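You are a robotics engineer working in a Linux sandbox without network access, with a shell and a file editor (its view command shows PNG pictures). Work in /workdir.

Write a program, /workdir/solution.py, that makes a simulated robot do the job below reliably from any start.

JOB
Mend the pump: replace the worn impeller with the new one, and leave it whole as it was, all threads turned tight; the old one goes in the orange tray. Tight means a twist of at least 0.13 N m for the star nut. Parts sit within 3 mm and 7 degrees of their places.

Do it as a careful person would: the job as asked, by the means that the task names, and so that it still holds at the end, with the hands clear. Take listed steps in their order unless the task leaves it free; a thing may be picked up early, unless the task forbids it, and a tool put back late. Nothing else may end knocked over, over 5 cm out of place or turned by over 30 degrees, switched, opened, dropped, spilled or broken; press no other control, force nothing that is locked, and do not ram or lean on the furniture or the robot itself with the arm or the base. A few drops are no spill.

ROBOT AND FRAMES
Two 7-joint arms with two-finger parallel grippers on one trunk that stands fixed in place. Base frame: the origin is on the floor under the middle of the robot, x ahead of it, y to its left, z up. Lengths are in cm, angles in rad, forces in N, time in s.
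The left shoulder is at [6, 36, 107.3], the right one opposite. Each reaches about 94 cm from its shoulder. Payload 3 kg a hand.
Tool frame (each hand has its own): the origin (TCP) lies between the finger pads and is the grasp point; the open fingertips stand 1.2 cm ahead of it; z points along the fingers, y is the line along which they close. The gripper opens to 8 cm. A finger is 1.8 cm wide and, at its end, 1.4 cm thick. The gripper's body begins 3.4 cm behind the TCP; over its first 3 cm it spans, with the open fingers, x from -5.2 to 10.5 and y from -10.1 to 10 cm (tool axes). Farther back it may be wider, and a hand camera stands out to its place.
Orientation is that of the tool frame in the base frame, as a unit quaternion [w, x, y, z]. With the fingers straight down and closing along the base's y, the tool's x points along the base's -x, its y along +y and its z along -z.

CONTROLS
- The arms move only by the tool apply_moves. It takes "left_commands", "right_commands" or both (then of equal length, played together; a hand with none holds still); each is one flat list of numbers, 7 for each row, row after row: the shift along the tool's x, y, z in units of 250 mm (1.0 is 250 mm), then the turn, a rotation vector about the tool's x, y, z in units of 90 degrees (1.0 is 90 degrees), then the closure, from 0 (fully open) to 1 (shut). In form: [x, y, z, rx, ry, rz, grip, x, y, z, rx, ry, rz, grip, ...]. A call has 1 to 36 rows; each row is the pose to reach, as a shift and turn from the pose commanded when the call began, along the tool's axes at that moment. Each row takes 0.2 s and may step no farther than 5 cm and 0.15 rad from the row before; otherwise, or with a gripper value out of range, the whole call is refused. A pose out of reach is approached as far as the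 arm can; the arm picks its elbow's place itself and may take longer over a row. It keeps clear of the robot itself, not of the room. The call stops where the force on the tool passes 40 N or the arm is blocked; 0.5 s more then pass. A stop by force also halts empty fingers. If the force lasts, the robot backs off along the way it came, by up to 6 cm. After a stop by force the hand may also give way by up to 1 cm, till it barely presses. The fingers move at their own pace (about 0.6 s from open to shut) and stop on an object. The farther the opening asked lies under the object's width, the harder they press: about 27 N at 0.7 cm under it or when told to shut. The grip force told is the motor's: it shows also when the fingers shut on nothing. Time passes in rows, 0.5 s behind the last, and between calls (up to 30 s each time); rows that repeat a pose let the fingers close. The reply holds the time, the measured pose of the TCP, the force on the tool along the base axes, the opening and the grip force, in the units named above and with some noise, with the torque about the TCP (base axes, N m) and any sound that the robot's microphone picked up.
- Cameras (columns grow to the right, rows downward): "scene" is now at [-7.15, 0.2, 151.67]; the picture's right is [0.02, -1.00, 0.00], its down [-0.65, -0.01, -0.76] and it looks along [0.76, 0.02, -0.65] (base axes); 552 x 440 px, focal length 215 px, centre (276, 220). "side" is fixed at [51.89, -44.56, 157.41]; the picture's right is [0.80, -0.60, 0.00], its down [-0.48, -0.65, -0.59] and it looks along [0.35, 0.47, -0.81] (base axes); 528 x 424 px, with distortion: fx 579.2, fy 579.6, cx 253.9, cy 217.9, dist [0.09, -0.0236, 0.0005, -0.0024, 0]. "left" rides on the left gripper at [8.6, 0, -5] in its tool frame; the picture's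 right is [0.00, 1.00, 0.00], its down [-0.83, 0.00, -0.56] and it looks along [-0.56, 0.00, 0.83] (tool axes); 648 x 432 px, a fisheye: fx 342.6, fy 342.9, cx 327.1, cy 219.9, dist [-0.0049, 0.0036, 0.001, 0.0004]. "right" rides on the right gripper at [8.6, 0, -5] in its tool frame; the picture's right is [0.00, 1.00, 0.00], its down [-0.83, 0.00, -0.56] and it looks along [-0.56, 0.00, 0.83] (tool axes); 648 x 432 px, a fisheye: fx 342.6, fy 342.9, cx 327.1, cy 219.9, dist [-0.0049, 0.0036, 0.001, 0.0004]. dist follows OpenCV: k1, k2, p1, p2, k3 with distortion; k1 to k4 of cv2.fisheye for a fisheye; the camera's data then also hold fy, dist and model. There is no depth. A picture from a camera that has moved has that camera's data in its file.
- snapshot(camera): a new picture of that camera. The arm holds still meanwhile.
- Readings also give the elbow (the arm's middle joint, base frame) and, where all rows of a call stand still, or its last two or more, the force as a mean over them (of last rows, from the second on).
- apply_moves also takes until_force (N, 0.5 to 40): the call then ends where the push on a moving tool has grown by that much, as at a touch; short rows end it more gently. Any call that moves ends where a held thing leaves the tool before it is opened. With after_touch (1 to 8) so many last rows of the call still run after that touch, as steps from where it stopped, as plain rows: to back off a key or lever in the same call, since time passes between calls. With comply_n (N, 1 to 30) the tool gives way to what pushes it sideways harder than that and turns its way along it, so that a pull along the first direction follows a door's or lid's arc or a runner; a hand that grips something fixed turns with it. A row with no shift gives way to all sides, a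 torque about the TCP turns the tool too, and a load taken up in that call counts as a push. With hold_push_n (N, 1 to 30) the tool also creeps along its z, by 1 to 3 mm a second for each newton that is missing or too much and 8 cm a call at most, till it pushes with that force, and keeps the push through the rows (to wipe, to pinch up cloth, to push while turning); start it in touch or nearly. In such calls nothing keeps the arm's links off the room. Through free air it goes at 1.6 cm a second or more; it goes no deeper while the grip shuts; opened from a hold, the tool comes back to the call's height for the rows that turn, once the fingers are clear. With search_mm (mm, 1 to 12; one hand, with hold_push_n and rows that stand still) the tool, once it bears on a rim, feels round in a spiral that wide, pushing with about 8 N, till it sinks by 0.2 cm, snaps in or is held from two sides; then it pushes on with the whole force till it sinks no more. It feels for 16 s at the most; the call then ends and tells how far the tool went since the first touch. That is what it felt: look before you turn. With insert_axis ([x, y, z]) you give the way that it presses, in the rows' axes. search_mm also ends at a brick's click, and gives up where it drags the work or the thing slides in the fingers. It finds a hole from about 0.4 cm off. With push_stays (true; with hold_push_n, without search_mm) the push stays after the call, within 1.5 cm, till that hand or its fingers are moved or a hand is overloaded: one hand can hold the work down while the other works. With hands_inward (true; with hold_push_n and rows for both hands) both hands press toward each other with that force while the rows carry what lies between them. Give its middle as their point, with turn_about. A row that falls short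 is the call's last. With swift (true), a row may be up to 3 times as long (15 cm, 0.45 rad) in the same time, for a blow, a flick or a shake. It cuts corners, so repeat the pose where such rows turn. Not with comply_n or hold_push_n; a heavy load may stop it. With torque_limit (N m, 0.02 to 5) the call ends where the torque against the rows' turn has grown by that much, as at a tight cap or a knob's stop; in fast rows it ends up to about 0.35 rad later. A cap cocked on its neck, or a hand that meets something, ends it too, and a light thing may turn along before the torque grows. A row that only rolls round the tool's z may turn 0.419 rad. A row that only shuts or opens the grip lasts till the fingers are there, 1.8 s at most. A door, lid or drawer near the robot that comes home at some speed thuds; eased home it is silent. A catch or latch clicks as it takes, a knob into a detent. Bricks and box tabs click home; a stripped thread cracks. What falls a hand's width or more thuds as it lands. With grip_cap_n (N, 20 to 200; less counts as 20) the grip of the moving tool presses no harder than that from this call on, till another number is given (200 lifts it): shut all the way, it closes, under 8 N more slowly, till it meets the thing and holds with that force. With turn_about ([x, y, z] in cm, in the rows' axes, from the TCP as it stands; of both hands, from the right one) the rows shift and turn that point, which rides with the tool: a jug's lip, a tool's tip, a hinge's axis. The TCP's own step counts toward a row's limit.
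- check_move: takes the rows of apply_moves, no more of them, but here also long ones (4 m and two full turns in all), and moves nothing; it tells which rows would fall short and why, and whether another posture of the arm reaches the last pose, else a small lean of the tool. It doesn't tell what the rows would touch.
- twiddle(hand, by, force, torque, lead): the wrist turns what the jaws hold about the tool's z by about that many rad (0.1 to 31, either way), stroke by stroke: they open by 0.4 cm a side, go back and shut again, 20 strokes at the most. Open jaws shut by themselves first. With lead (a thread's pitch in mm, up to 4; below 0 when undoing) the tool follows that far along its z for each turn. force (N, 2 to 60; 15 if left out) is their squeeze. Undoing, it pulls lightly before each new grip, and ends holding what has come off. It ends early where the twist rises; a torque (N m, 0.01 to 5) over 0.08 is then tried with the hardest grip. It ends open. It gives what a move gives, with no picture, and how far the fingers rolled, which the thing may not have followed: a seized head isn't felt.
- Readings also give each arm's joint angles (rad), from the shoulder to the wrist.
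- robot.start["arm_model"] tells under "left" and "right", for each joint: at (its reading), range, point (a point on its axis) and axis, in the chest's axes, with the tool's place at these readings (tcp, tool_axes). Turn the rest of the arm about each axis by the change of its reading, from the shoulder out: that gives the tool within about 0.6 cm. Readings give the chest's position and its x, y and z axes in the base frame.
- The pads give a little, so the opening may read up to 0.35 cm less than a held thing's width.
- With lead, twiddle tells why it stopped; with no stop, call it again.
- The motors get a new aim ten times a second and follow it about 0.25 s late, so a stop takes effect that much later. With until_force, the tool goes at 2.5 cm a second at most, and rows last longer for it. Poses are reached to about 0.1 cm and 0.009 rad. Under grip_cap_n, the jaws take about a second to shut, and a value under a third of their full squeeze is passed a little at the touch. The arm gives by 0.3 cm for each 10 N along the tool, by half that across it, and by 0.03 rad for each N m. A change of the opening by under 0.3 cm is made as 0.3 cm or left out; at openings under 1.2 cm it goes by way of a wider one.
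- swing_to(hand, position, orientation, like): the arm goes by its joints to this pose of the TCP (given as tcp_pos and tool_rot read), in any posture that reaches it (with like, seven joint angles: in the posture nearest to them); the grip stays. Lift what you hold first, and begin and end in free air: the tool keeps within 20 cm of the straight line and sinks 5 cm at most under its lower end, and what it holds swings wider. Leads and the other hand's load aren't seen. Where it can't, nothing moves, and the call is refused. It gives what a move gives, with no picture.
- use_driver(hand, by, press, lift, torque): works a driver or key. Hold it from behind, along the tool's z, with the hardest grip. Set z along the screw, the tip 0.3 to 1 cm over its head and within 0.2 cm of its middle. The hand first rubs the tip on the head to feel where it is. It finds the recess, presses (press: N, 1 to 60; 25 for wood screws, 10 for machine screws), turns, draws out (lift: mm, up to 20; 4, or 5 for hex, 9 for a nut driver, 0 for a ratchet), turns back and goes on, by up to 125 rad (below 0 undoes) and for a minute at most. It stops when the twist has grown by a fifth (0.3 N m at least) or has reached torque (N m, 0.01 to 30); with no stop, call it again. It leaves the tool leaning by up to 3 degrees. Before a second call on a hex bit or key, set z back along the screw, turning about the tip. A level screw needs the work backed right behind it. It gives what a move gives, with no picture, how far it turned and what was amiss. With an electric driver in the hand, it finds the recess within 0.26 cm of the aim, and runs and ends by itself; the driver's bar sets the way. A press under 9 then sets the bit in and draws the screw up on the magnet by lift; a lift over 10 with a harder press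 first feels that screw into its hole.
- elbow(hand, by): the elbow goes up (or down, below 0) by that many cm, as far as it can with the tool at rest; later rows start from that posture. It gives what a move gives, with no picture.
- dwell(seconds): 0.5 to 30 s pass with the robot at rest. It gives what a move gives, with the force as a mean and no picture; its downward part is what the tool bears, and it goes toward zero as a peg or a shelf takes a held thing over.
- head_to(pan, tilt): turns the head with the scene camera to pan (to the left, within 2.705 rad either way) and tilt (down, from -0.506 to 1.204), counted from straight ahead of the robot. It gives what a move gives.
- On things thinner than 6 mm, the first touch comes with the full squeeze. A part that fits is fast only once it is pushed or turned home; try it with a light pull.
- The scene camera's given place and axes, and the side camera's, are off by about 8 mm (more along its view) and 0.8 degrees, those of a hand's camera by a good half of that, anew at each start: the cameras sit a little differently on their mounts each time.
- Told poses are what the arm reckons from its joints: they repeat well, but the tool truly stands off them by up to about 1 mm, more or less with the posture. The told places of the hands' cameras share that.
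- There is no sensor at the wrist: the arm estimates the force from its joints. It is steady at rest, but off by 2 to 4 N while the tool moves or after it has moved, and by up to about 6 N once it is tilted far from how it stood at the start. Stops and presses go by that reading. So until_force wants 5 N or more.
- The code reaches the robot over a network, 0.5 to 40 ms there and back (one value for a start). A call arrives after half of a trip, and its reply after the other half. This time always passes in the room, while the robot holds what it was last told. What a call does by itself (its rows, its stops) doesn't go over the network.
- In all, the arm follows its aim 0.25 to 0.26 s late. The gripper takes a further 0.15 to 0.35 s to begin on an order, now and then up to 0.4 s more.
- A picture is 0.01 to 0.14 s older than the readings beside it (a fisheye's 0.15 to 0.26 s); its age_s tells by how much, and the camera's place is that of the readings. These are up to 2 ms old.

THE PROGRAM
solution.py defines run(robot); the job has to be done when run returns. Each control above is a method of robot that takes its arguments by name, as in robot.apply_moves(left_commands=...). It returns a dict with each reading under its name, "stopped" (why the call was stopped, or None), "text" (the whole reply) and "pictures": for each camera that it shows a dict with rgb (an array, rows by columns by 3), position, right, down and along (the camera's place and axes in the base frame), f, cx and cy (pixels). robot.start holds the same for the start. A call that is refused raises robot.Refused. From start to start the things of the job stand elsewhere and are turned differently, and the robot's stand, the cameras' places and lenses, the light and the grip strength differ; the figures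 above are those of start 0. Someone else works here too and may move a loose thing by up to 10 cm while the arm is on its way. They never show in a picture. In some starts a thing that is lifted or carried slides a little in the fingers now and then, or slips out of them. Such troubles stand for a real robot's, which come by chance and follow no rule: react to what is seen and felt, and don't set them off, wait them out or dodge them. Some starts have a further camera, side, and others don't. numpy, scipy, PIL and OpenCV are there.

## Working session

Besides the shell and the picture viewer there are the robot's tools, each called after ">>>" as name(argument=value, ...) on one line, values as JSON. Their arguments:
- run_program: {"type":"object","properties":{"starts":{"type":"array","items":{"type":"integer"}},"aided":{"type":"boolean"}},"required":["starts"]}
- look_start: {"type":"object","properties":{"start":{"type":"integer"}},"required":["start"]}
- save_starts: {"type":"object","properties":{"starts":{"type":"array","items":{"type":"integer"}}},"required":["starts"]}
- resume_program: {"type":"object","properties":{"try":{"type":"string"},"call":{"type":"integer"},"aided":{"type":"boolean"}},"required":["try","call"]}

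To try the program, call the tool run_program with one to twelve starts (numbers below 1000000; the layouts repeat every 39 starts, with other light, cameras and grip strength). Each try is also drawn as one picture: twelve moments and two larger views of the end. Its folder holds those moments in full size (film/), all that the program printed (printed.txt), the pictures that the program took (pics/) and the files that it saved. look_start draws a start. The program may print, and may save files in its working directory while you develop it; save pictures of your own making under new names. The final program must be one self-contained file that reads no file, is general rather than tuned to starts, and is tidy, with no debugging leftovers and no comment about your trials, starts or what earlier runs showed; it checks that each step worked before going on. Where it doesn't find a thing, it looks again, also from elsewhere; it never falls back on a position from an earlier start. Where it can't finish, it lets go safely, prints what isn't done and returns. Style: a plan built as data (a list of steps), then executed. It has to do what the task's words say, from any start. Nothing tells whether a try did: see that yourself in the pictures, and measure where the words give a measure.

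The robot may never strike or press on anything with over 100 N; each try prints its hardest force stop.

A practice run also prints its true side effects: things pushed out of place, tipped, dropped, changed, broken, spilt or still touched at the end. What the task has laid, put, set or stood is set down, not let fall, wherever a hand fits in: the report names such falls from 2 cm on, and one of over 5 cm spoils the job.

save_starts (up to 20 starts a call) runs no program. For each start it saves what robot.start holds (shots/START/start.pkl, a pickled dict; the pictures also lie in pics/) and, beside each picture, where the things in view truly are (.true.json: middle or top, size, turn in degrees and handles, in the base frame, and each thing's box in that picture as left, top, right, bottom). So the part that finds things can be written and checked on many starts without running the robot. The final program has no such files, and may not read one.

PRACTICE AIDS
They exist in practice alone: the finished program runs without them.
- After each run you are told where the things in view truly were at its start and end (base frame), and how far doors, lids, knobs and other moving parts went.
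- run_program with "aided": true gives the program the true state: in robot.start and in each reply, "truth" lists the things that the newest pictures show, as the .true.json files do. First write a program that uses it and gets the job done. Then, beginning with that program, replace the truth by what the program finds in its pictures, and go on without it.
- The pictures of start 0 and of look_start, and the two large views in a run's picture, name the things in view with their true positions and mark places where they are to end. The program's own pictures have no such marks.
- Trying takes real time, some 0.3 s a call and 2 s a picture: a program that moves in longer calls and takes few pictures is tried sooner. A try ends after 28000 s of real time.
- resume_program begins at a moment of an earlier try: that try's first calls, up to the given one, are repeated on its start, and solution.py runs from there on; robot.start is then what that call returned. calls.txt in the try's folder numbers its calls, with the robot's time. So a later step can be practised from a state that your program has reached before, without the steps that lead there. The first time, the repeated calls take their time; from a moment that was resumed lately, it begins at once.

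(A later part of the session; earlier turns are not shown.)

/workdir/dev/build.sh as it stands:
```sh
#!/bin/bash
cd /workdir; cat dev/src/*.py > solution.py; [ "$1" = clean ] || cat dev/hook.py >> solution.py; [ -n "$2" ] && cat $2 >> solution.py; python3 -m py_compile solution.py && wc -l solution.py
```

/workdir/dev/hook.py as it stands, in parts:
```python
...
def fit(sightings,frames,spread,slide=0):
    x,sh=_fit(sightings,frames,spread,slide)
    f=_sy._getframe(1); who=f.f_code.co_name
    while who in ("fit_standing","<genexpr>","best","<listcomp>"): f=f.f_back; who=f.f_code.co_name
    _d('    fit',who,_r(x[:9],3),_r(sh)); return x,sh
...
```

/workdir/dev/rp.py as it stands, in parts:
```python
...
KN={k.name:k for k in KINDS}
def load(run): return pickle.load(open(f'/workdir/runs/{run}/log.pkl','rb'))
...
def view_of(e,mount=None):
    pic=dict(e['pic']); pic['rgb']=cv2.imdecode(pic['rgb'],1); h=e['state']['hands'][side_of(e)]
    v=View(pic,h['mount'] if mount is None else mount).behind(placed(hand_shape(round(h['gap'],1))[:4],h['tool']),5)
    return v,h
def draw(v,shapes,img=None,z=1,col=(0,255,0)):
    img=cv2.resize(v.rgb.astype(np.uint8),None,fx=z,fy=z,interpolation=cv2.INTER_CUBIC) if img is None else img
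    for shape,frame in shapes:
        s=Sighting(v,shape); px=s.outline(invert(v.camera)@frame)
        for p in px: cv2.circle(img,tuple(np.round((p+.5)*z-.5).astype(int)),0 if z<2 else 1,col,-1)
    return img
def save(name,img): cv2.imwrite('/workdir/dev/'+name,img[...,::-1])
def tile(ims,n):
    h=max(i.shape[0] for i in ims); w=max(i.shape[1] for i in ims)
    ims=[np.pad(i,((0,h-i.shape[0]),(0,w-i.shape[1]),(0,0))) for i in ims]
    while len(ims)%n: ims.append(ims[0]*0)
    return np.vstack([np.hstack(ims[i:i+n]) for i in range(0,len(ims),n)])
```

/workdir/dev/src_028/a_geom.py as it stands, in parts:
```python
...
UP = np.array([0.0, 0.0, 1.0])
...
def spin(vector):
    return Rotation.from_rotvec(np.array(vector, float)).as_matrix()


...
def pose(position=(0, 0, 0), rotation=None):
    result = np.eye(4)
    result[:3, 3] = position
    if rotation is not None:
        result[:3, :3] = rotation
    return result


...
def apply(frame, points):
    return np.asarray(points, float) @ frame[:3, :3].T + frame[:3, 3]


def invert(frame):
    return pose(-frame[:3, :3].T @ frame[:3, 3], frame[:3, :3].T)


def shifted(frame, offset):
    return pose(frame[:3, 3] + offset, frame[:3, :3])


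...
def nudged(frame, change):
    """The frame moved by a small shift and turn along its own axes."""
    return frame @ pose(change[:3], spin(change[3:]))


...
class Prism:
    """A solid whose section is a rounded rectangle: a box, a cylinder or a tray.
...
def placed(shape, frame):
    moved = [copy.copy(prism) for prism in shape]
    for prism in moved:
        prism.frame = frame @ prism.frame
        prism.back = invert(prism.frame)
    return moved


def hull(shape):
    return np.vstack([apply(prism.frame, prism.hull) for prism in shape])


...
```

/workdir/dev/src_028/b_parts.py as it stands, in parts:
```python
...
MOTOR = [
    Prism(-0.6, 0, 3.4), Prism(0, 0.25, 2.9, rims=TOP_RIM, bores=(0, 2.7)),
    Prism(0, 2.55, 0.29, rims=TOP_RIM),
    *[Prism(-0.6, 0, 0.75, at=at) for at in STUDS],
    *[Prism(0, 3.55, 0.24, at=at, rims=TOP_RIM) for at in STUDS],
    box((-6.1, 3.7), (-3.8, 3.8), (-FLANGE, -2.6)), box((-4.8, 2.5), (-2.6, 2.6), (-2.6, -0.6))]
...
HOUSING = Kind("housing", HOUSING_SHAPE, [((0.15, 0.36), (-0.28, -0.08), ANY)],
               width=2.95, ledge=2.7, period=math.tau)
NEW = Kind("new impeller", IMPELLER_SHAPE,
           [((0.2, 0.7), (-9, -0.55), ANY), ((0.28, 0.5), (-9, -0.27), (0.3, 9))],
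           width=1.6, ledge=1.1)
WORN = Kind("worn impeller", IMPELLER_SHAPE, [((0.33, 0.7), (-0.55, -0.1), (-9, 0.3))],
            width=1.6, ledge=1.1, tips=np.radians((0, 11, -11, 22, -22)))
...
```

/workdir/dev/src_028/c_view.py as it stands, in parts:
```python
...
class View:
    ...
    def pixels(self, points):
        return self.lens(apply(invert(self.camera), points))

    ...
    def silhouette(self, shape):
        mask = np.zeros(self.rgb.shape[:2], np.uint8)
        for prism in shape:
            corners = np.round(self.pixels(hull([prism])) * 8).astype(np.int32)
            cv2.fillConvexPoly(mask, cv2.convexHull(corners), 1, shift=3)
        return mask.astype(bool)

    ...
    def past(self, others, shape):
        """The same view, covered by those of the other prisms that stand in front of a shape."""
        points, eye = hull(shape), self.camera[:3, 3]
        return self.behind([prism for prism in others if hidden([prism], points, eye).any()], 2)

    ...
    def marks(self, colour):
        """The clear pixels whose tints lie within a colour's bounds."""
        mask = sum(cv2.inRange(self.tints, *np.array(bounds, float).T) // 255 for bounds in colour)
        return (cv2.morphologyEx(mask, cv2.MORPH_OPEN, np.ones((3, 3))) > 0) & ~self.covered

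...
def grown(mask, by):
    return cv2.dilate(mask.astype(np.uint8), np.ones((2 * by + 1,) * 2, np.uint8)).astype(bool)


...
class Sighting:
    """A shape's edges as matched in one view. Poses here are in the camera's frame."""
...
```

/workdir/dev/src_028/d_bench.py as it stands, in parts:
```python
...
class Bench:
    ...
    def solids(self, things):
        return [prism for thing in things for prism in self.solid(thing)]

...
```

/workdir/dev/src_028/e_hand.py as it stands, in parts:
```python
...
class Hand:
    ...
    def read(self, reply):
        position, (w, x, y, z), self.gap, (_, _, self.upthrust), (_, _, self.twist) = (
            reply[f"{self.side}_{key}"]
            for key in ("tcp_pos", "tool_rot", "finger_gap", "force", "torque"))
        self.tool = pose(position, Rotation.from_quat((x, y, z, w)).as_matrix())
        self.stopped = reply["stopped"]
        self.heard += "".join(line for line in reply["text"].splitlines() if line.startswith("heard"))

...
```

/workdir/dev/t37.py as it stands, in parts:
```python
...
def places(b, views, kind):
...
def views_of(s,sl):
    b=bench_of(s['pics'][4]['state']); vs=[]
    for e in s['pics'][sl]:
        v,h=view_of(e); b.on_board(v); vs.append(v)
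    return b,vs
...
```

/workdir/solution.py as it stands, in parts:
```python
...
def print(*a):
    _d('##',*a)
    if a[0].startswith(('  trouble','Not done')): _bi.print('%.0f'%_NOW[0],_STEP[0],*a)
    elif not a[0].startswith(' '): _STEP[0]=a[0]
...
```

```bash
cd /workdir; cat dev/hook.py dev/x3.py dev/rp.py dev/t37.py dev/t38.py dev/t36.py; cat dev/ed.py dev/f.sh
```

```text
# ======================================================================= DEV HOOK
import pickle as _pk, time as _tm, traceback as _tb, builtins as _bi, sys as _sy
cv2.setNumThreads(1)
_LOG=[]; _NOW=[0.0]; _PIC=[0]; _TRUTH=[[]]; _T0=_tm.time()
_dbg=open('debug.txt','w')
def _d(*a): _bi.print('%7.1f'%_NOW[0],*a,file=_dbg); _dbg.flush()
def print(*a):
    _d('##',*a)
    if a[0].startswith(('  trouble','Not done')): _bi.print('%.0f'%_NOW[0],_STEP[0],*a)
    elif not a[0].startswith(' '): _STEP[0]=a[0]
_STEP=['']
def _r(x,n=2): return np.round(np.asarray(x,float),n).tolist()
class _Spy:
    def __init__(s,robot): s._r=robot; s.start=robot.start; s.Refused=robot.Refused
    def __getattr__(s,name):
        f=getattr(s._r,name)
        def g(**kw):
            r=f(**kw); e=dict(name=name,truth=r.get('truth'),t=r.get('time_s',_NOW[0]),step=_STEP[0]); _NOW[0]=e['t']
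            if r.get('truth'): _TRUTH[0]=r['truth']
            for k in r:
                if k.endswith(('tcp_pos','tool_rot','finger_gap','_force','torque','angles')): e[k]=r[k]
            if name=='snapshot':
                e['pic']=dict(r['pictures'][kw['camera']]); _d('pic',len(_LOG)+1)
                e['pic']['rgb']=cv2.imencode('.png',e['pic']['rgb'])[1]; e['state']=_state()
            if name=='apply_moves':
                h='left' if 'left_commands' in kw else 'right'; R=Rotation.from_quat(np.roll(r[h+'_tool_rot'],-1)).as_matrix()
                heard=[l for l in r['text'].split('\n') if l.startswith('heard')]
                _d('  %d %s n%d'%(len(_LOG)+1,h[0],len(kw[h+'_commands'])//7),_r(r[h+'_tcp_pos']),'yaw %.0f lean %.0f'%(math.degrees(heading(R)),math.degrees(math.acos(min(1,-R[2,2])))),'gap',r[h+'_finger_gap'],'F',_r(r[h+'_force'],1),{k:v for k,v in kw.items() if not k.endswith(('commands','axis'))} or '',r['stopped'] or '',*heard)
                e['stopped']=r['stopped']; e['heard']=heard; e['kw']=kw
                if 'search_mm' in kw: _d('      ',r['text'][-420:].replace('\n',' | '))
            _LOG.append(e); return r
        return g
_JOB=[None]
def _state():
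    j=_JOB[0]; b=j.bench
    th=lambda t: t and (t.kind.name,t.frame.copy(),SLOTS.index(t.slot) if t.slot else None)
    return dict(level=b.level,pump=b.pump,board=b.board and (b.board.frame,b.board.half),things=[th(t) for t in b.things],
                hands=[dict(tool=h.tool,gap=h.gap,opening=h.opening,mount=h.mount,cal=h.calibrated,load=th(h.load),firm=h.firm) for h in j.hands])
_init=Job.__init__
def _ji(self,robot): _init(self,robot); _JOB[0]=self
Job.__init__=_ji
_fit=fit
def fit(sightings,frames,spread,slide=0):
    x,sh=_fit(sightings,frames,spread,slide)
    f=_sy._getframe(1); who=f.f_code.co_name
    while who in ("fit_standing","<genexpr>","best","<listcomp>"): f=f.f_back; who=f.f_code.co_name
    _d('    fit',who,_r(x[:9],3),_r(sh)); return x,sh
_upd=Bench.update; _LAST=['']
def _u(self,*a,**k):
    _upd(self,*a,**k); s=' '.join('%s(%.0f,%.0f)'%(t.kind.name[:4],*t.frame[:2,3]) for t in self.things if not t.slot)
    if s!=_LAST[0]: _d('    things',s)
    _LAST[0]=s
Bench.update=_u
_run=run
def run(robot):
    try: _run(_Spy(robot))
    except Exception: _bi.print(_tb.format_exc()[-900:]); _d(_tb.format_exc())
    finally:
        _pk.dump(dict(log=_LOG,start={k:v for k,v in robot.start.items() if k!='pictures'},state=_state()),open('log.pkl','wb'))
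        _bi.print('end t=%.0f real=%.0f cpu=%.0f rss=%d'%(_NOW[0],_tm.time()-_T0,_tm.process_time(),__import__('resource').getrusage(0).ru_maxrss//1024))


# staged drops over the pump
_rng=np.random.default_rng(5); _ARM=[False]; _DROPPED=[None]
_follow=Hand.follow
def _f(self,path,**o):
    if _ARM[0] and self.load and not o:
        b=_JOB[0].bench; k=self.load.kind; pts=skin(placed(b.pump_shape(),b.pump))[:,:2]; tree=KDTree(pts)
        near=[i for i,t in enumerate(path) if i and apart(t,path[i-1])>0.3 and tree.query(hull(placed(k.shape,t@self.load.frame))[:,:2])[0].min()<0.15]
        if near:
            i=max(int(_rng.choice(near))-2,0); _ARM[0]=False; _DROPPED[0]=k
            if i>14: _follow(self,path[:i-14]); path=path[i-14:]; i=14
            path=(path+[path[-1]]*6)[:i+6]
            self.play([(invert(self.tool)@t,0 if j<i else k.width+0.7) for j,t in enumerate(path)])
    return _follow(self,path,**o)
Hand.follow=_f
_TN={NUT:'star nut',HOUSING:'pump housing',KEEPER:'impeller keeper',NEW:'new impeller',WORN:'worn impeller'}
def _ring(job,hand,p):
    roll=hand.middle_roll(pose(p))
    return [hand.within_reach(downward((*p[:2],job.bench.level+15),roll+radians(t))@pose((3,0,0))) for t in (135,45,-45,-135)]
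def _record(job,kind):
    b,hand=job.bench,job.left
    for h in job.hands: h.move(raised(h.tool,max(b.level+16-h.tool[2,3],0)))
    job.use(hand); n0=len(_LOG); seen={}
    for tool in [job.overview(hand)]+_ring(job,hand,b.pump[:3,3]):
        hand.opening=8; hand.move(tool); b.update(hand.look(),kind)
        for t in _TRUTH[0]:
            if t['name']==_TN[kind] and not any(o.kind is kind and np.linalg.norm(b.where(o)[:2,3]-t['centre'][:2])<1.2 for o in b.things): seen=t
    if seen:
        for tool in _ring(job,hand,np.array(seen['centre']))[::-1]: hand.move(tool); b.update(hand.look(),kind)
        b.things.append(Thing(kind,upright(np.array(seen['centre'])-hull(kind.shape)[:,2].max()/2*UP,radians(seen['yaw']+90))))
        rel=(np.array(seen['centre'])-b.pump[:3,3]).round(1).tolist()
        _bi.print(kind.name[:4],rel,seen['tilt'],end='; ')
    else: _bi.print(kind.name[:4],'gone',end='; ')
    _LOG[n0]['drop']=(kind.name,seen,len(_LOG))
    return seen and seen['tilt']<4 and seen['centre'][2]<b.level+hull(kind.shape)[:,2].max()/2+0.5
def _armed(job,step,*a):
    fetch=Job.fetch
    def f(self,thing,targets):
        h=fetch(self,thing,targets); _ARM[0]=True; return h
    Job.fetch=f; _DROPPED[0]=None
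    try: step(job,*a)
    except Trouble as e: _d('trouble',e); _DROPPED[0] or _bi.print('(%s)'%str(e)[:30],end=' ')
    finally: Job.fetch=fetch; _ARM[0]=False
    try:
        job.free_hands()
        return _DROPPED[0] and _record(job,_DROPPED[0])
    except Trouble as e: _bi.print('(%s)'%str(e)[:30],end=' ')
def _drops(job):
    global _rng
    _rng=np.random.default_rng(int(abs(job.robot.start['left_tcp_pos'][0])*100))
    for slot in NUT_SLOTS: _armed(job,Job.take_off,slot)
    try: job.take_off(HOUSING_SLOT)
    except Trouble as e: _bi.print('(%s)'%e); return
    ok=_armed(job,Job.take_off,KEEPER_SLOT)
    if ok: _armed(job,Job.put_on,KEEPER_SLOT)
    _armed(job,Job.discard)
    _armed(job,Job.put_on,IMPELLER_SLOT)
    Bench.refit_pump=lambda self,view: None
    if _armed(job,Job.put_on,HOUSING_SLOT): _armed(job,Job.put_on,HOUSING_SLOT)
PLAN[:]=PLAN[:4]+[('drops',_drops)]; ATTEMPTS=1
import glob,pickle,sys,time,os
for _f in sorted(glob.glob('/workdir/dev/src/*.py')): exec(compile(open(_f).read(),_f,'exec'))
cv2.setNumThreads(1)
KN={k.name:k for k in KINDS}
def load(run): return pickle.load(open(f'/workdir/runs/{run}/log.pkl','rb'))
def bench_of(st):
    b=Bench(); b.level=st['level']; b.pump=st['pump']
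    if st['board'] is not None: b.board=Prism(-1,0,half=st['board'][1],frame=st['board'][0])
    b.things=[Thing(KN[n],f.copy(),None if s is None else SLOTS[s]) for n,f,s in st['things']]
    return b
def side_of(e):
    p=np.array(e['pic']['position']); return int(np.argmin([np.linalg.norm(h['tool'][:3,3]-p) for h in e['state']['hands']]))
def view_of(e,mount=None):
    pic=dict(e['pic']); pic['rgb']=cv2.imdecode(pic['rgb'],1); h=e['state']['hands'][side_of(e)]
    v=View(pic,h['mount'] if mount is None else mount).behind(placed(hand_shape(round(h['gap'],1))[:4],h['tool']),5)
    return v,h
def draw(v,shapes,img=None,z=1,col=(0,255,0)):
    img=cv2.resize(v.rgb.astype(np.uint8),None,fx=z,fy=z,interpolation=cv2.INTER_CUBIC) if img is None else img
    for shape,frame in shapes:
        s=Sighting(v,shape); px=s.outline(invert(v.camera)@frame)
        for p in px: cv2.circle(img,tuple(np.round((p+.5)*z-.5).astype(int)),0 if z<2 else 1,col,-1)
    return img
def save(name,img): cv2.imwrite('/workdir/dev/'+name,img[...,::-1])
def tile(ims,n):
    h=max(i.shape[0] for i in ims); w=max(i.shape[1] for i in ims)
    ims=[np.pad(i,((0,h-i.shape[0]),(0,w-i.shape[1]),(0,0))) for i in ims]
    while len(ims)%n: ims.append(ims[0]*0)
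    return np.vstack([np.hstack(ims[i:i+n]) for i in range(0,len(ims),n)])
exec(open('/workdir/dev/rp.py').read())
from scipy.optimize import least_squares
S=pickle.load(open('/workdir/dev/drops.pkl','rb'))
def votes(view, marks, points, radius):
    """How much more of the picture is marked right at each point than round about it."""
    sums = cv2.integral(marks.astype(np.uint8))
    pixels = view.pixels(points)
    reach = (radius * view.focal[0] / np.linalg.norm(points - view.camera[:3, 3], axis=1))[:, None]
    def share(scale):
        (left, top), (right, bottom) = (np.clip(np.round(pixels + side * scale * reach), 0, view.size).astype(int).T for side in (-1, 1))
        return (sums[bottom, right] - sums[top, right] - sums[bottom, left] + sums[top, left]) / (2 * scale * reach[:, 0]) ** 2
    return share(0.7) - share(1.8)
def places(b, views, kind):
    radius = np.ptp(hull(kind.shape), axis=0).min() / 2 + 0.1
    steps = [np.arange(-half, half, 0.5) for half in b.board.half] + [np.arange(0.5, 11, 0.5)]
    points = apply(b.board.frame, np.stack(np.meshgrid(*steps), -1).reshape(-1, 3))
    points = points[distance(placed(MOTOR, b.pump) + b.solids(t for t in b.things if t.kind is not TRAY), points) > 0.3]
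    alike = b.solids(t for t in b.things if t.kind is kind)
    score = np.sort([votes(v, v.behind(alike,1).marks(kind.colour), points, radius) for v in views], axis=0)[-3:].mean(axis=0)
    out=[]
    for _ in range(5):
        i=score.argmax(); out.append((score[i],points[i])); score=score*(np.linalg.norm(points-points[i],axis=1)>2*radius+1)
    return out
def views_of(s,sl):
    b=bench_of(s['pics'][4]['state']); vs=[]
    for e in s['pics'][sl]:
        v,h=view_of(e); b.on_board(v); vs.append(v)
    return b,vs
if __name__=='__main__':
  for k in [3,4,5,6,7,9,12,14,15,16,17,18,19,21,22,25,30,33,34,35,36,39]:
    s=S[k]; b,vs=views_of(s,slice(0,5)); kind=KN[s['name']]; t=time.time()
    P=places(b,vs,kind); c=np.array(s['seen']['centre'])
    print(k,s['name'][:4],s['seen']['tilt'],' '.join('%.2f/%.1f'%(sc,np.linalg.norm(p-c)) for sc,p in P),'%.1fs'%(time.time()-t))
__name__='x'
exec(open('/workdir/dev/t37.py').read())
ORI=Rotation.create_group("I").as_rotvec()
def rough(views, kind, middle):
    points = hull(kind.shape); centre = (points.min(axis=0)+points.max(axis=0))/2*UP
    points = points[::len(points) // 60 + 1] - centre
    gaps = [cv2.distanceTransform(np.uint8(~(view.marks(kind.colour) | view.covered)), cv2.DIST_L2, 3) for view in views]
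    def strays(x):
        moved = apply(pose(x[:3], spin(x[3:])), points)
        return np.concatenate([map_coordinates(gap, view.pixels(moved).T[::-1], order=1, mode="nearest") for view, gap in zip(views, gaps)]+[x[:3]-middle])
    fits = [least_squares(strays, [*middle, *turn], loss="soft_l1", diff_step=None, max_nfev=12) for turn in ORI]
    fits.sort(key=lambda f:f.cost)
    return [(f.cost,pose(f.x[:3], spin(f.x[3:])) @ pose(-centre)) for f in fits]
def fine(sightings, guess):
    x,sh=fit(sightings,lambda x:[invert(s.view.camera)@shifted(nudged(guess,x[:6]),d) for s,d in zip(sightings,x[6:].reshape(-1,3))],[0.5]*3+[0.25]*3+[0.03]*3*len(sightings))
    n=np.array([len(s.points) for s in sightings])
    return float(((np.array(sh)-0.5)*n).sum()), float((np.array(sh)*n).sum()/max(n.sum(),1)), nudged(guess,x[:6])
def tilt(f): return math.degrees(math.acos(np.clip(f[2,2],-1,1)))
ims=[]
for k in map(int,sys.argv[1:]):
    s=S[k]; b,vs=views_of(s,slice(0,5)); kind=KN[s['name']]; c=np.array(s['seen']['centre'])
    P=places(b,vs,kind); p=min(P,key=lambda q:np.linalg.norm(q[1]-c))[1]
    _,cv=views_of(s,slice(5,9)); t=time.time()
    others=placed(MOTOR,b.pump)+b.solids(b.things)
    ball=[Prism(-0.3,0.3,0.5,frame=pose(p))]
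    cv=[v.past(others,ball) for v in cv]
    R=rough(cv,kind,p); t1=time.time()-t
    sg=[Sighting(v,kind.shape) for v in cv]
    F=[fine(sg,f) for _,f in R[:24]]; order=sorted(range(len(F)),key=lambda i:-F[i][0])
    mid=hull(kind.shape)[:,2].max()/2
    print(k,s['name'][:4],s['seen']['tilt'],'|',' '.join('#%d c%.0f sc%.0f sh%.2f t%.0f d%.2f;'%(i,R[i][0],F[i][0],F[i][1],tilt(F[i][2]),np.linalg.norm(apply(F[i][2],(0,0,mid))-c)) for i in order[:2]+order[8:9]),'%.1f %.1fs'%(t1,time.time()-t))
    f=F[order[0]][2]; Rr=80 if kind is HOUSING else 45 if kind in (NEW,WORN) else 30
    for v in cv:
        img=draw(v,[(kind.shape,f)],z=3); cc=np.round(v.pixels(c)*3).astype(int); img=np.pad(img,((300,300),(300,300),(0,0)))[cc[1]+300-3*Rr:cc[1]+300+3*Rr,cc[0]+300-3*Rr:cc[0]+300+3*Rr]
        ims.append(cv2.resize(np.clip(255*(img/200)**0.6,0,255).astype(np.uint8),(160,160),interpolation=cv2.INTER_AREA))
save('v.png',tile(ims,8))
exec(open('/workdir/dev/rp.py').read())
S=pickle.load(open('/workdir/dev/drops.pkl','rb')); ims=[]
for k in map(int,sys.argv[1:]):
    s=S[k]; R=70 if s['name']=='housing' else 30
    for e in s['pics'][5:]:
        v,h=view_of(e); c=np.round(v.pixels(np.array(s['seen']['centre']))).astype(int)
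        img=np.pad(v.rgb,((R*3,R*3),(R*3,R*3),(0,0)))[c[1]+2*R:c[1]+4*R,c[0]+2*R:c[0]+4*R]
        ims.append(cv2.resize(np.clip(255*(img/200)**0.6,0,255).astype(np.uint8),(150,150),interpolation=cv2.INTER_CUBIC))
save('v.png',tile(ims,8))
def sub(f,a,b,n=1):
    p='/workdir/dev/src/'+f; s=open(p).read()
    assert s.count(a)==n,(f,a,s.count(a)); open(p,'w').write(s.replace(a,b))
def between(f,a,b,new):
    p='/workdir/dev/src/'+f; s=open(p).read()
    i=s.index(a); j=s.index(b,i); open(p,'w').write(s[:i]+new+s[j:])
#!/bin/bash
# f.sh run from to [grep -v pattern]
awk -v a=$2 -v b=$3 '$1>=a && $1<=b' /workdir/runs/$1/debug.txt | sed 's/ lean 0//; s/stopped in row \([0-9]*\) ([a-z]* hand): the force on the tool changed.*/STOP\1/; s/stopped in row \([0-9]*\) ([a-z]* hand): the torque grew.*/TORQUE\1/; s/{.swift.: True, .torque_limit.: 0.3}/SW/; s/{.until_force.: \([0-9]*\)}/UF\1/' | grep -vE "${4:- pic }" | cut -c1-${5:-150}
```

```bash
cd /workdir; dev/build.sh clean; cp solution.py dev/solution_028_clean.py; python3 - <<'E'
import pickle, numpy as np
d=pickle.load(open('dev/drops.pkl','rb'))
print(len(d), d[0].keys())
for i,e in enumerate(d):
    print(i,e['run'],e['name'],str(e['seen'])[:260])
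E
```

```text
1549 solution.py
42 dict_keys(['run', 'name', 'seen', 'pics'])
0 029_start1 star nut {'name': 'star nut', 'centre': [52.6, 13.2, 0.7], 'size': [2.1, 2.0, 1.4], 'yaw': 108.0, 'tilt': 180, 'foot_top_z': [0.0, 1.4]}
1 029_start1 star nut {'name': 'star nut', 'centre': [52.6, 13.2, 0.7], 'size': [2.1, 2.0, 1.4], 'yaw': 108.0, 'tilt': 180, 'foot_top_z': [0.0, 1.4]}
2 029_start1 star nut {'name': 'star nut', 'centre': [52.6, 13.2, 0.7], 'size': [2.1, 2.0, 1.4], 'yaw': 108.0, 'tilt': 180, 'foot_top_z': [0.0, 1.4]}
3 029_start25 star nut {'name': 'star nut', 'centre': [74.2, 5.6, 76.1], 'size': [2.1, 2.0, 1.4], 'yaw': -63.0, 'tilt': 90, 'foot_top_z': [75.1, 77.1]}
4 029_start25 star nut {'name': 'star nut', 'centre': [79.5, 14.4, 83.6], 'size': [2.1, 2.0, 1.4], 'yaw': -71.0, 'tilt': 0, 'foot_top_z': [82.9, 84.3]}
5 029_start25 star nut {'name': 'star nut', 'centre': [83.5, 13.2, 83.1], 'size': [2.1, 2.0, 1.4], 'yaw': 179.0, 'tilt': 180, 'foot_top_z': [82.4, 83.8]}
6 029_start3 star nut {'name': 'star nut', 'centre': [71.7, 11.4, 76.1], 'size': [2.1, 2.0, 1.4], 'yaw': -26.0, 'tilt': 90, 'foot_top_z': [74.8, 77.4]}
7 029_start3 star nut {'name': 'star nut', 'centre': [79.6, 14.4, 83.6], 'size': [2.1, 2.0, 1.4], 'yaw': -35.0, 'tilt': 0, 'foot_top_z': [82.9, 84.3]}
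8 029_start3 star nut {'name': 'star nut', 'centre': [79.6, 14.4, 83.6], 'size': [2.1, 2.0, 1.4], 'yaw': -34.0, 'tilt': 0, 'foot_top_z': [82.9, 84.3]}
9 029_start39 star nut {'name': 'star nut', 'centre': [82.9, -6.9, 75.8], 'size': [2.1, 2.0, 1.4], 'yaw': 32.0, 'tilt': 180, 'foot_top_z': [75.1, 76.5]}
10 029_start39 star nut {'name': 'star nut', 'centre': [74.6, 4.5, 83.6], 'size': [2.1, 2.0, 1.4], 'yaw': -9.0, 'tilt': 0, 'foot_top_z': [82.9, 84.3]}
11 029_start39 star nut {'name': 'star nut', 'centre': [74.6, 4.5, 83.6], 'size': [2.1, 2.0, 1.4], 'yaw': -8.0, 'tilt': 0, 'foot_top_z': [82.9, 84.3]}
12 029_start41 star nut {'name': 'star nut', 'centre': [74.5, 11.5, 83.1], 'size': [2.1, 2.0, 1.4], 'yaw': -10.0, 'tilt': 0, 'foot_top_z': [82.4, 83.8]}
13 029_start41 star nut {'name': 'star nut', 'centre': [74.6, 14.4, 83.6], 'size': [2.1, 2.0, 1.4], 'yaw': -83.0, 'tilt': 0, 'foot_top_z': [82.9, 84.3]}
14 029_start41 star nut {'name': 'star nut', 'centre': [81.2, 10.9, 83.6], 'size': [2.1, 2.0, 1.4], 'yaw': -12.0, 'tilt': 0, 'foot_top_z': [82.9, 84.3]}
15 029_start41 keeper {'name': 'impeller keeper', 'centre': [65.4, 18.2, 75.8], 'size': [1.4, 1.4, 1.4], 'yaw': 125.0, 'tilt': 180, 'foot_top_z': [75.1, 76.5]}
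16 029_start41 worn impeller {'name': 'worn impeller', 'centre': [77.0, 11.0, 80.7], 'size': [4.4, 4.4, 2.0], 'yaw': -94.0, 'tilt': 0, 'foot_top_z': [79.7, 81.7]}
17 029_start41 new impeller {'name': 'new impeller', 'centre': [72.3, 4.8, 76.1], 'size': [4.4, 4.4, 2.0], 'yaw': -174.0, 'tilt': 0, 'foot_top_z': [75.1, 77.1]}
18 029_start41 housing {'name': 'pump housing', 'centre': [73.9, 14.7, 81.6], 'size': [8.2, 10.6, 4.7], 'yaw': -80.0, 'tilt': 24, 'foot_top_z': [76.8, 86.4]}
19 029_start42 star nut {'name': 'star nut', 'centre': [79.4, 6.1, 76.1], 'size': [2.1, 2.0, 1.4], 'yaw': 102.0, 'tilt': 90, 'foot_top_z': [75.0, 77.2]}
20 029_start42 star nut {'name': 'star nut', 'centre': [79.6, 14.5, 83.6], 'size': [2.1, 2.0, 1.4], 'yaw': -29.0, 'tilt': 0, 'foot_top_z': [82.9, 84.3]}
21 029_start42 star nut {'name': 'star nut', 'centre': [83.4, 13.4, 83.1], 'size': [2.1, 2.0, 1.4], 'yaw': -173.0, 'tilt': 0, 'foot_top_z': [82.4, 83.8]}
22 029_start44 star nut {'name': 'star nut', 'centre': [76.0, 48.1, 76.1], 'size': [2.1, 2.0, 1.4], 'yaw': -107.0, 'tilt': 90, 'foot_top_z': [74.7, 77.5]}
23 029_start44 star nut {'name': 'star nut', 'centre': [79.6, 24.5, 83.6], 'size': [2.1, 2.0, 1.4], 'yaw': -22.0, 'tilt': 0, 'foot_top_z': [82.9, 84.3]}
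24 029_start44 star nut {'name': 'star nut', 'centre': [79.6, 24.4, 83.6], 'size': [2.1, 2.0, 1.4], 'yaw': -22.0, 'tilt': 0, 'foot_top_z': [82.9, 84.3]}
25 029_start46 star nut {'name': 'star nut', 'centre': [73.9, 11.4, 83.4], 'size': [2.1, 2.0, 1.4], 'yaw': -17.0, 'tilt': 90, 'foot_top_z': [82.4, 84.4]}
26 029_start46 star nut {'name': 'star nut', 'centre': [81.2, 11.0, 83.6], 'size': [2.1, 2.0, 1.4], 'yaw': -6.0, 'tilt': 0, 'foot_top_z': [82.9, 84.3]}
27 029_start49 star nut {'name': 'star nut', 'centre': [54.9, 16.0, 75.0], 'size': [2.1, 2.0, 1.4], 'yaw': -60.0, 'tilt': 90, 'foot_top_z': [73.7, 76.3]}
28 029_start49 star nut {'name': 'star nut', 'centre': [74.6, 14.4, 83.6], 'size': [2.1, 2.0, 1.4], 'yaw': -21.0, 'tilt': 0, 'foot_top_z': [82.9, 84.3]}
29 029_start49 star nut {'name': 'star nut', 'centre': [54.9, 16.0, 75.0], 'size': [2.1, 2.0, 1.4], 'yaw': -60.0, 'tilt': 90, 'foot_top_z': [73.7, 76.3]}
30 029_start50 star nut {'name': 'star nut', 'centre': [72.0, 6.1, 82.7], 'size': [2.1, 2.0, 1.4], 'yaw': 5.0, 'tilt': 0, 'foot_top_z': [82.0, 83.4]}
31 029_start50 star nut {'name': 'star nut', 'centre': [74.6, 9.4, 83.6], 'size': [2.1, 2.0, 1.4], 'yaw': -22.0, 'tilt': 0, 'foot_top_z': [82.9, 84.3]}
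32 029_start50 star nut {'name': 'star nut', 'centre': [96.6, 5.6, 74.7], 'size': [2.1, 2.0, 1.4], 'yaw': 173.0, 'tilt': 0, 'foot_top_z': [74.0, 75.4]}
33 029_start50 keeper {'name': 'impeller keeper', 'centre': [74.3, 8.4, 80.4], 'size': [1.4, 1.4, 1.4], 'yaw': -86.0, 'tilt': 0, 'foot_top_z': [79.7, 81.1]}
34 029_start50 worn impeller {'name': 'worn impeller', 'centre': [77.0, 5.9, 80.7], 'size': [4.4, 4.4, 2.0], 'yaw': -87.0, 'tilt': 0, 'foot_top_z': [79.7, 81.7]}
35 029_start50 housing {'name': 'pump housing', 'centre': [74.8, 10.7, 80.8], 'size': [8.2, 10.6, 4.7], 'yaw': -82.0, 'tilt': 65, 'foot_top_z': [76.0, 85.6]}
36 029_start51 star nut {'name': 'star nut', 'centre': [79.6, 7.5, 83.6], 'size': [2.1, 2.0, 1.4], 'yaw': -27.0, 'tilt': 0, 'foot_top_z': [82.9, 84.3]}
37 029_start51 star nut {'name': 'star nut', 'centre': [79.5, 14.4, 83.6], 'size': [2.1, 2.0, 1.4], 'yaw': -80.0, 'tilt': 0, 'foot_top_z': [82.9, 84.3]}
38 029_start51 star nut {'name': 'star nut', 'centre': [79.6, 7.5, 83.6], 'size': [2.1, 2.0, 1.4], 'yaw': -27.0, 'tilt': 0, 'foot_top_z': [82.9, 84.3]}
39 029_start56 star nut {'name': 'star nut', 'centre': [77.1, 4.0, 75.8], 'size': [2.1, 2.0, 1.4], 'yaw': 7.0, 'tilt': 0, 'foot_top_z': [75.1, 76.5]}
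40 029_start56 star nut {'name': 'star nut', 'centre': [79.6, 14.5, 83.6], 'size': [2.1, 2.0, 1.4], 'yaw': -30.0, 'tilt': 0, 'foot_top_z': [82.9, 84.3]}
41 029_start56 star nut {'name': 'star nut', 'centre': [86.2, 11.0, 83.6], 'size': [2.1, 2.0, 1.4], 'yaw': -38.0, 'tilt': 0, 'foot_top_z': [82.9, 84.3]}
```

```bash
cd /workdir; cat > dev/t39.py <<'E'
exec(open('/workdir/dev/rp.py').read())
S=pickle.load(open('/workdir/dev/drops.pkl','rb')); ims=[]
for k in map(int,sys.argv[1:]):
    s=S[k]; R=24
    for e in s['pics'][5:]:
        v,h=view_of(e); c=np.round(v.pixels(np.array(s['seen']['centre']))).astype(int)
        img=np.pad(v.rgb,((R*3,R*3),(R*3,R*3),(0,0)))[c[1]+2*R:c[1]+4*R,c[0]+2*R:c[0]+4*R]
        ims.append(cv2.resize(np.clip(255*(img/140)**0.6,0,255).astype(np.uint8),(200,200),interpolation=cv2.INTER_CUBIC))
save('v.png',tile(ims,8))
E
python3 dev/t39.py 9 39 5 21 3 6 19 25
```

```text
(no output)
```

View /workdir/dev/v.png

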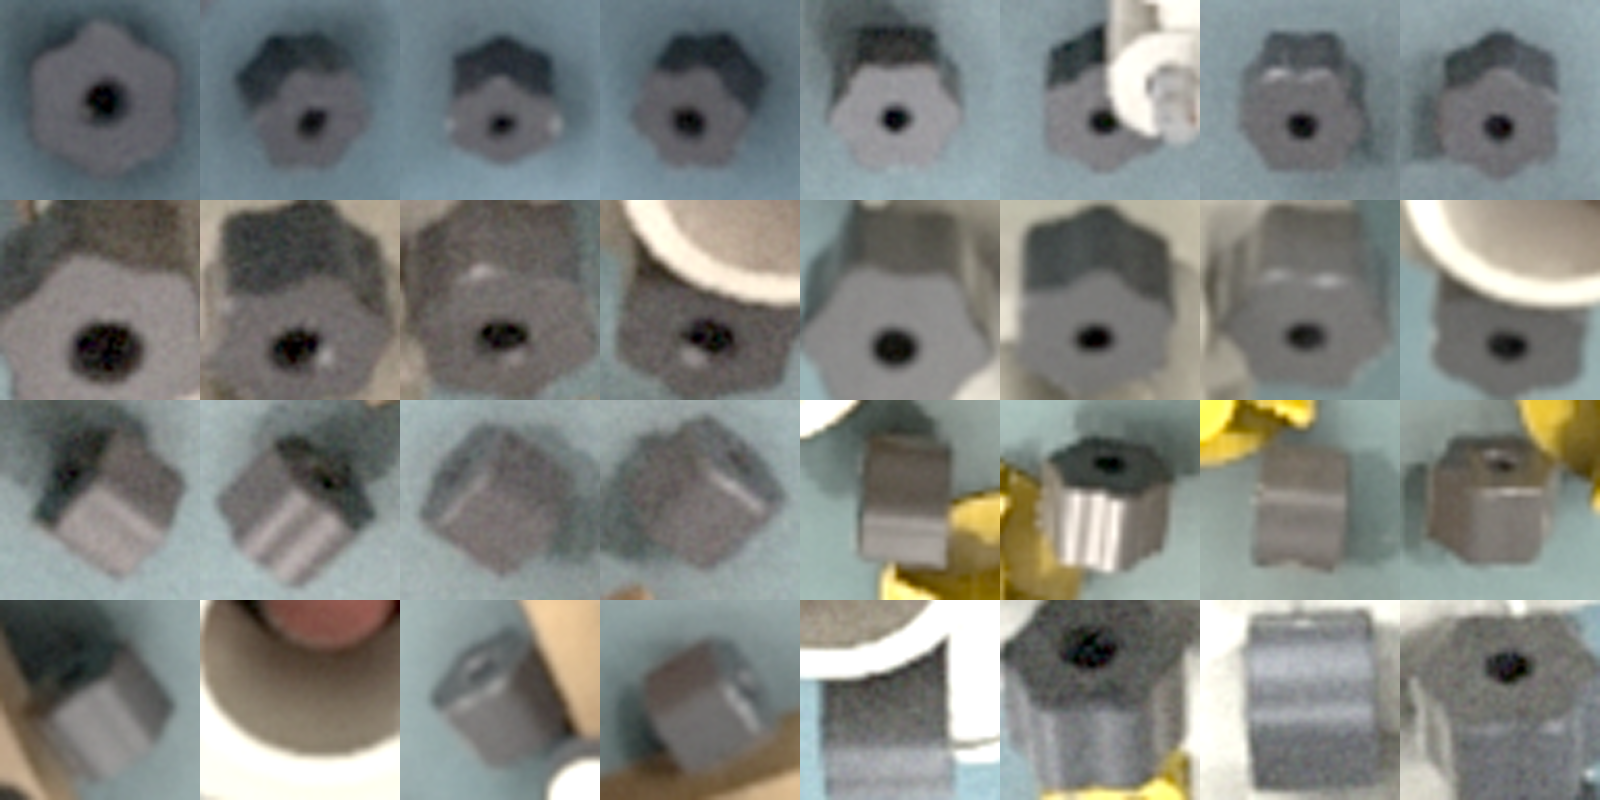

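```bash
cd /workdir; cat > dev/t40.py <<'E'
__name__='x'
exec(open('/workdir/dev/t37.py').read())
ORI=Rotation.create_group("I").as_matrix()
def orientations(kind):
    if kind.period: return list(ORI)
    return [spin(radians(a)*UP)@spin((0,radians(t),0)) for t,n in ((0,1),(180,1),(90,12),(45,8),(135,8)) for a in np.arange(n)*360/n]
def rough(views, kind, middle, rot):
    points = hull(kind.shape); centre = points[:,2].max()/2*UP
    points = 0.9*(points[::len(points) // 60 + 1] - centre)
    def frame(x): return nudged(pose(middle, rot), x)
    def strays(x):
        moved = apply(frame(x), points)
        return np.concatenate([map_coordinates(gap, view.pixels(moved).T[::-1], order=1, mode="nearest") for view, gap in zip(views, GAPS)]+[x*(1,1,1,30,30,30)])
    f = least_squares(strays, np.zeros(6), loss="soft_l1", f_scale=3, max_nfev=12)
    return f.cost, frame(f.x)@pose(-centre)
def fine(sightings, guess):
    x,sh=fit(sightings,lambda x:[invert(s.view.camera)@shifted(nudged(guess,x[:6]),d) for s,d in zip(sightings,x[6:].reshape(-1,3))],[0.5]*3+[0.2]*3+[0.03]*3*len(sightings))
    n=np.array([len(s.points) for s in sightings])
    return float(((np.array(sh)-0.5)*n).sum()), float((np.array(sh)*n).sum()/max(n.sum(),20)), nudged(guess,x[:6])
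def tilt(f): return math.degrees(math.acos(np.clip(f[2,2],-1,1)))
def iou(views,kind,f):
    a=u=0
    for v,m in zip(views,MARKS):
        inner=v.silhouette(placed(kind.shape,f))&~v.covered; near=grown(inner,2+int(0.25*math.sqrt(inner.sum())))&m
        a+=(inner&near).sum(); u+=(inner|near).sum()
    return a/max(u,1)
ims=[]
for k in map(int,sys.argv[2:]):
    s=S[k]; b,vs=views_of(s,slice(0,5)); kind=KN[s['name']]; c=np.array(s['seen']['centre'])
    P=places(b,vs,kind); p=min(P,key=lambda q:np.linalg.norm(q[1]-c))[1]
    _,cv=views_of(s,slice(5,9)); t=time.time()
    others=placed(MOTOR,b.pump)+b.solids(b.things)
    ball=[Prism(-0.3,0.3,0.5,frame=pose(p))]
    cv=[v.past(others,ball) for v in cv]
    MARKS=[v.marks(kind.colour) for v in cv]
    GAPS = [cv2.distanceTransform(np.uint8(~(m | view.covered)), cv2.DIST_L2, 3) for view,m in zip(cv,MARKS)]
    R=sorted([rough(cv,kind,p,r) for r in orientations(kind)],key=lambda r:r[0]); t1=time.time()-t
    sg=[Sighting(v,kind.shape) for v in cv]
    F=[fine(sg,f) for _,f in R[:30]]; I=[iou(cv,kind,f[2]) for f in F]; order=sorted(range(len(F)),key=lambda i:-F[i][1])
    mid=hull(kind.shape)[:,2].max()/2
    other=[i for i in order if abs(F[i][2][:3,2]@F[order[0]][2][:3,2])<0.9][:1]
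    print(k,s['name'][:4],s['seen']['tilt'],'|',' '.join('#%d c%.0f sc%.0f sh%.2f i%.2f t%.0f d%.2f;'%(i,R[i][0],F[i][0],F[i][1],I[i],tilt(F[i][2]),np.linalg.norm(apply(F[i][2],(0,0,mid))-c)) for i in order[:2]+other),'%.1f %.1fs'%(t1,time.time()-t),flush=True)
    f=F[order[0]][2]; Rr=80 if kind is HOUSING else 45 if kind in (NEW,WORN) else 30
    for v in cv:
        img=draw(v,[(kind.shape,f)],z=3); cc=np.round(v.pixels(c)*3).astype(int); img=np.pad(img,((300,300),(300,300),(0,0)))[cc[1]+300-3*Rr:cc[1]+300+3*Rr,cc[0]+300-3*Rr:cc[0]+300+3*Rr]
        ims.append(cv2.resize(np.clip(255*(img/200)**0.6,0,255).astype(np.uint8),(160,160),interpolation=cv2.INTER_AREA))
save(sys.argv[1],tile(ims,8))
E
export OMP_NUM_THREADS=1 OPENBLAS_NUM_THREADS=1
python3 dev/t40.py v.png 3 5 6 9 12 15 17 18 > /tmp/a.txt 2>&1 & python3 dev/t40.py v2.png 19 21 25 30 33 35 39 > /tmp/b.txt 2>&1; wait; cat /tmp/a.txt /tmp/b.txt
```

```text
3 star 90 | #0 c12 sc81 sh0.73 i0.81 t89 d0.16; #1 c12 sc78 sh0.72 i0.80 t91 d0.13; #22 c36 sc4 sh0.51 i0.79 t37 d0.04; 2.0 9.4s
5 star 180 | #2 c294 sc-16 sh0.47 i0.76 t89 d0.12; #18 c324 sc-24 sh0.45 i0.75 t2 d0.12; #18 c324 sc-24 sh0.45 i0.75 t2 d0.12; 1.5 9.9s
6 star 90 | #8 c62 sc120 sh0.86 i0.77 t90 d0.11; #10 c66 sc120 sh0.86 i0.77 t90 d0.10; #5 c54 sc-6 sh0.48 i0.74 t170 d0.20; 1.6 9.3s
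9 star 180 | #1 c1 sc106 sh0.86 i0.89 t2 d0.10; #0 c1 sc114 sh0.85 i0.90 t177 d0.09; #7 c4 sc-1 sh0.50 i0.84 t88 d0.16; 2.0 9.3s
12 star 0 | #5 c17 sc71 sh0.68 i0.75 t178 d0.03; #4 c17 sc64 sh0.67 i0.74 t2 d0.01; #6 c21 sc14 sh0.54 i0.73 t92 d0.07; 1.6 8.7s
15 keep 180 | #0 c0 sc100 sh0.96 i0.92 t0 d0.05; #1 c0 sc128 sh0.96 i0.92 t180 d0.09; #6 c15 sc56 sh0.72 i0.84 t90 d0.06; 1.7 9.0s
17 new  0 | #15 c100 sc236 sh0.81 i0.79 t0 d0.08; #21 c130 sc45 sh0.57 i0.78 t167 d1.38; #13 c83 sc-38 sh0.45 i0.66 t58 d1.02; 1.7 9.6s
18 hous 24 | #0 c50 sc848 sh0.87 i0.90 t156 d2.04; #1 c72 sc-154 sh0.44 i0.81 t22 d0.71; #25 c352 sc-490 sh0.29 i0.62 t51 d1.20; 2.8 18.6s
19 star 90 | #17 c23 sc46 sh0.69 i0.70 t88 d0.15; #16 c22 sc46 sh0.68 i0.70 t93 d0.14; #26 c37 sc2 sh0.51 i0.71 t139 d0.14; 1.9 8.5s
21 star 0 | #11 c276 sc66 sh0.65 i0.74 t178 d0.13; #13 c283 sc58 sh0.64 i0.74 t2 d0.13; #12 c280 sc-30 sh0.43 i0.70 t44 d0.19; 1.5 9.6s
25 star 90 | #3 c120 sc88 sh0.69 i0.69 t91 d0.22; #1 c112 sc86 sh0.69 i0.69 t89 d0.20; #7 c193 sc4 sh0.51 i0.62 t44 d0.24; 1.7 9.8s
30 star 0 | #5 c16 sc90 sh0.71 i0.82 t1 d0.06; #3 c16 sc91 sh0.70 i0.82 t179 d0.05; #1 c9 sc36 sh0.58 i0.80 t93 d0.03; 1.8 8.9s
33 keep 0 | #1 c1 sc70 sh0.83 i0.74 t1 d0.10; #0 c0 sc61 sh0.72 i0.74 t179 d0.07; #2 c2 sc49 sh0.70 i0.69 t89 d0.10; 1.9 8.8s
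35 hous 65 | #0 c190 sc-198 sh0.41 i0.74 t79 d0.61; #3 c381 sc-242 sh0.39 i0.69 t121 d1.93; #10 c482 sc-298 sh0.36 i0.64 t75 d1.40; 3.9 27.5s
39 star 0 | #22 c48 sc92 sh0.77 i0.78 t179 d0.05; #17 c44 sc78 sh0.74 i0.79 t1 d0.06; #3 c29 sc4 sh0.51 i0.74 t77 d0.09; 1.2 5.6s
```

```bash
cd /workdir; python3 - <<'E'
exec(open('/workdir/dev/rp.py').read())
S=pickle.load(open('/workdir/dev/drops.pkl','rb')); ims=[]
for k in (18,35):
    s=S[k]; R=130
    for e in s['pics'][5:]:
        v,h=view_of(e); c=np.round(v.pixels(np.array(s['seen']['centre']))).astype(int)
        img=np.pad(v.rgb,((R*3,R*3),(R*3,R*3),(0,0)))[c[1]+2*R:c[1]+4*R,c[0]+2*R:c[0]+4*R]
        ims.append(cv2.resize(img.astype(np.uint8),(350,350),interpolation=cv2.INTER_CUBIC))
save('v.png',tile(ims,4))
E
```

```text
(no output)
```

View /workdir/dev/v.png

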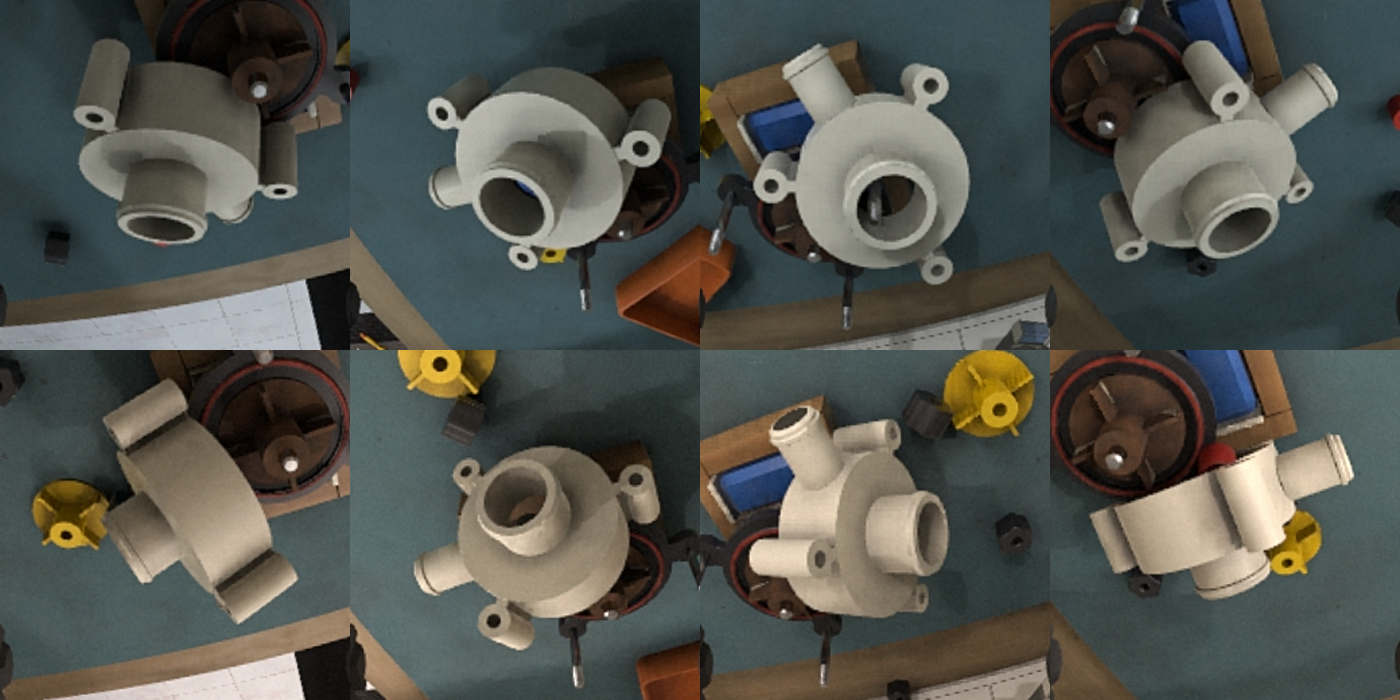

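```bash
cd /workdir; export OMP_NUM_THREADS=1 OPENBLAS_NUM_THREADS=1; sed -i 's/(160,160)/(SZ,SZ)/; s/^ims=\[\]/ims=[]; SZ=int(os.environ.get("SZ",160))/; s/tile(ims,8)/tile(ims,8 if SZ<200 else 4)/' dev/t40.py; SZ=350 python3 dev/t40.py v.png 18 35
```

```text
18 hous 24 | #0 c50 sc848 sh0.87 i0.90 t156 d2.04; #1 c72 sc-154 sh0.44 i0.81 t22 d0.71; #25 c352 sc-490 sh0.29 i0.62 t51 d1.20; 2.4 19.6s
35 hous 65 | #0 c190 sc-198 sh0.41 i0.74 t79 d0.61; #3 c381 sc-242 sh0.39 i0.69 t121 d1.93; #10 c482 sc-298 sh0.36 i0.64 t75 d1.40; 3.9 21.8s
```

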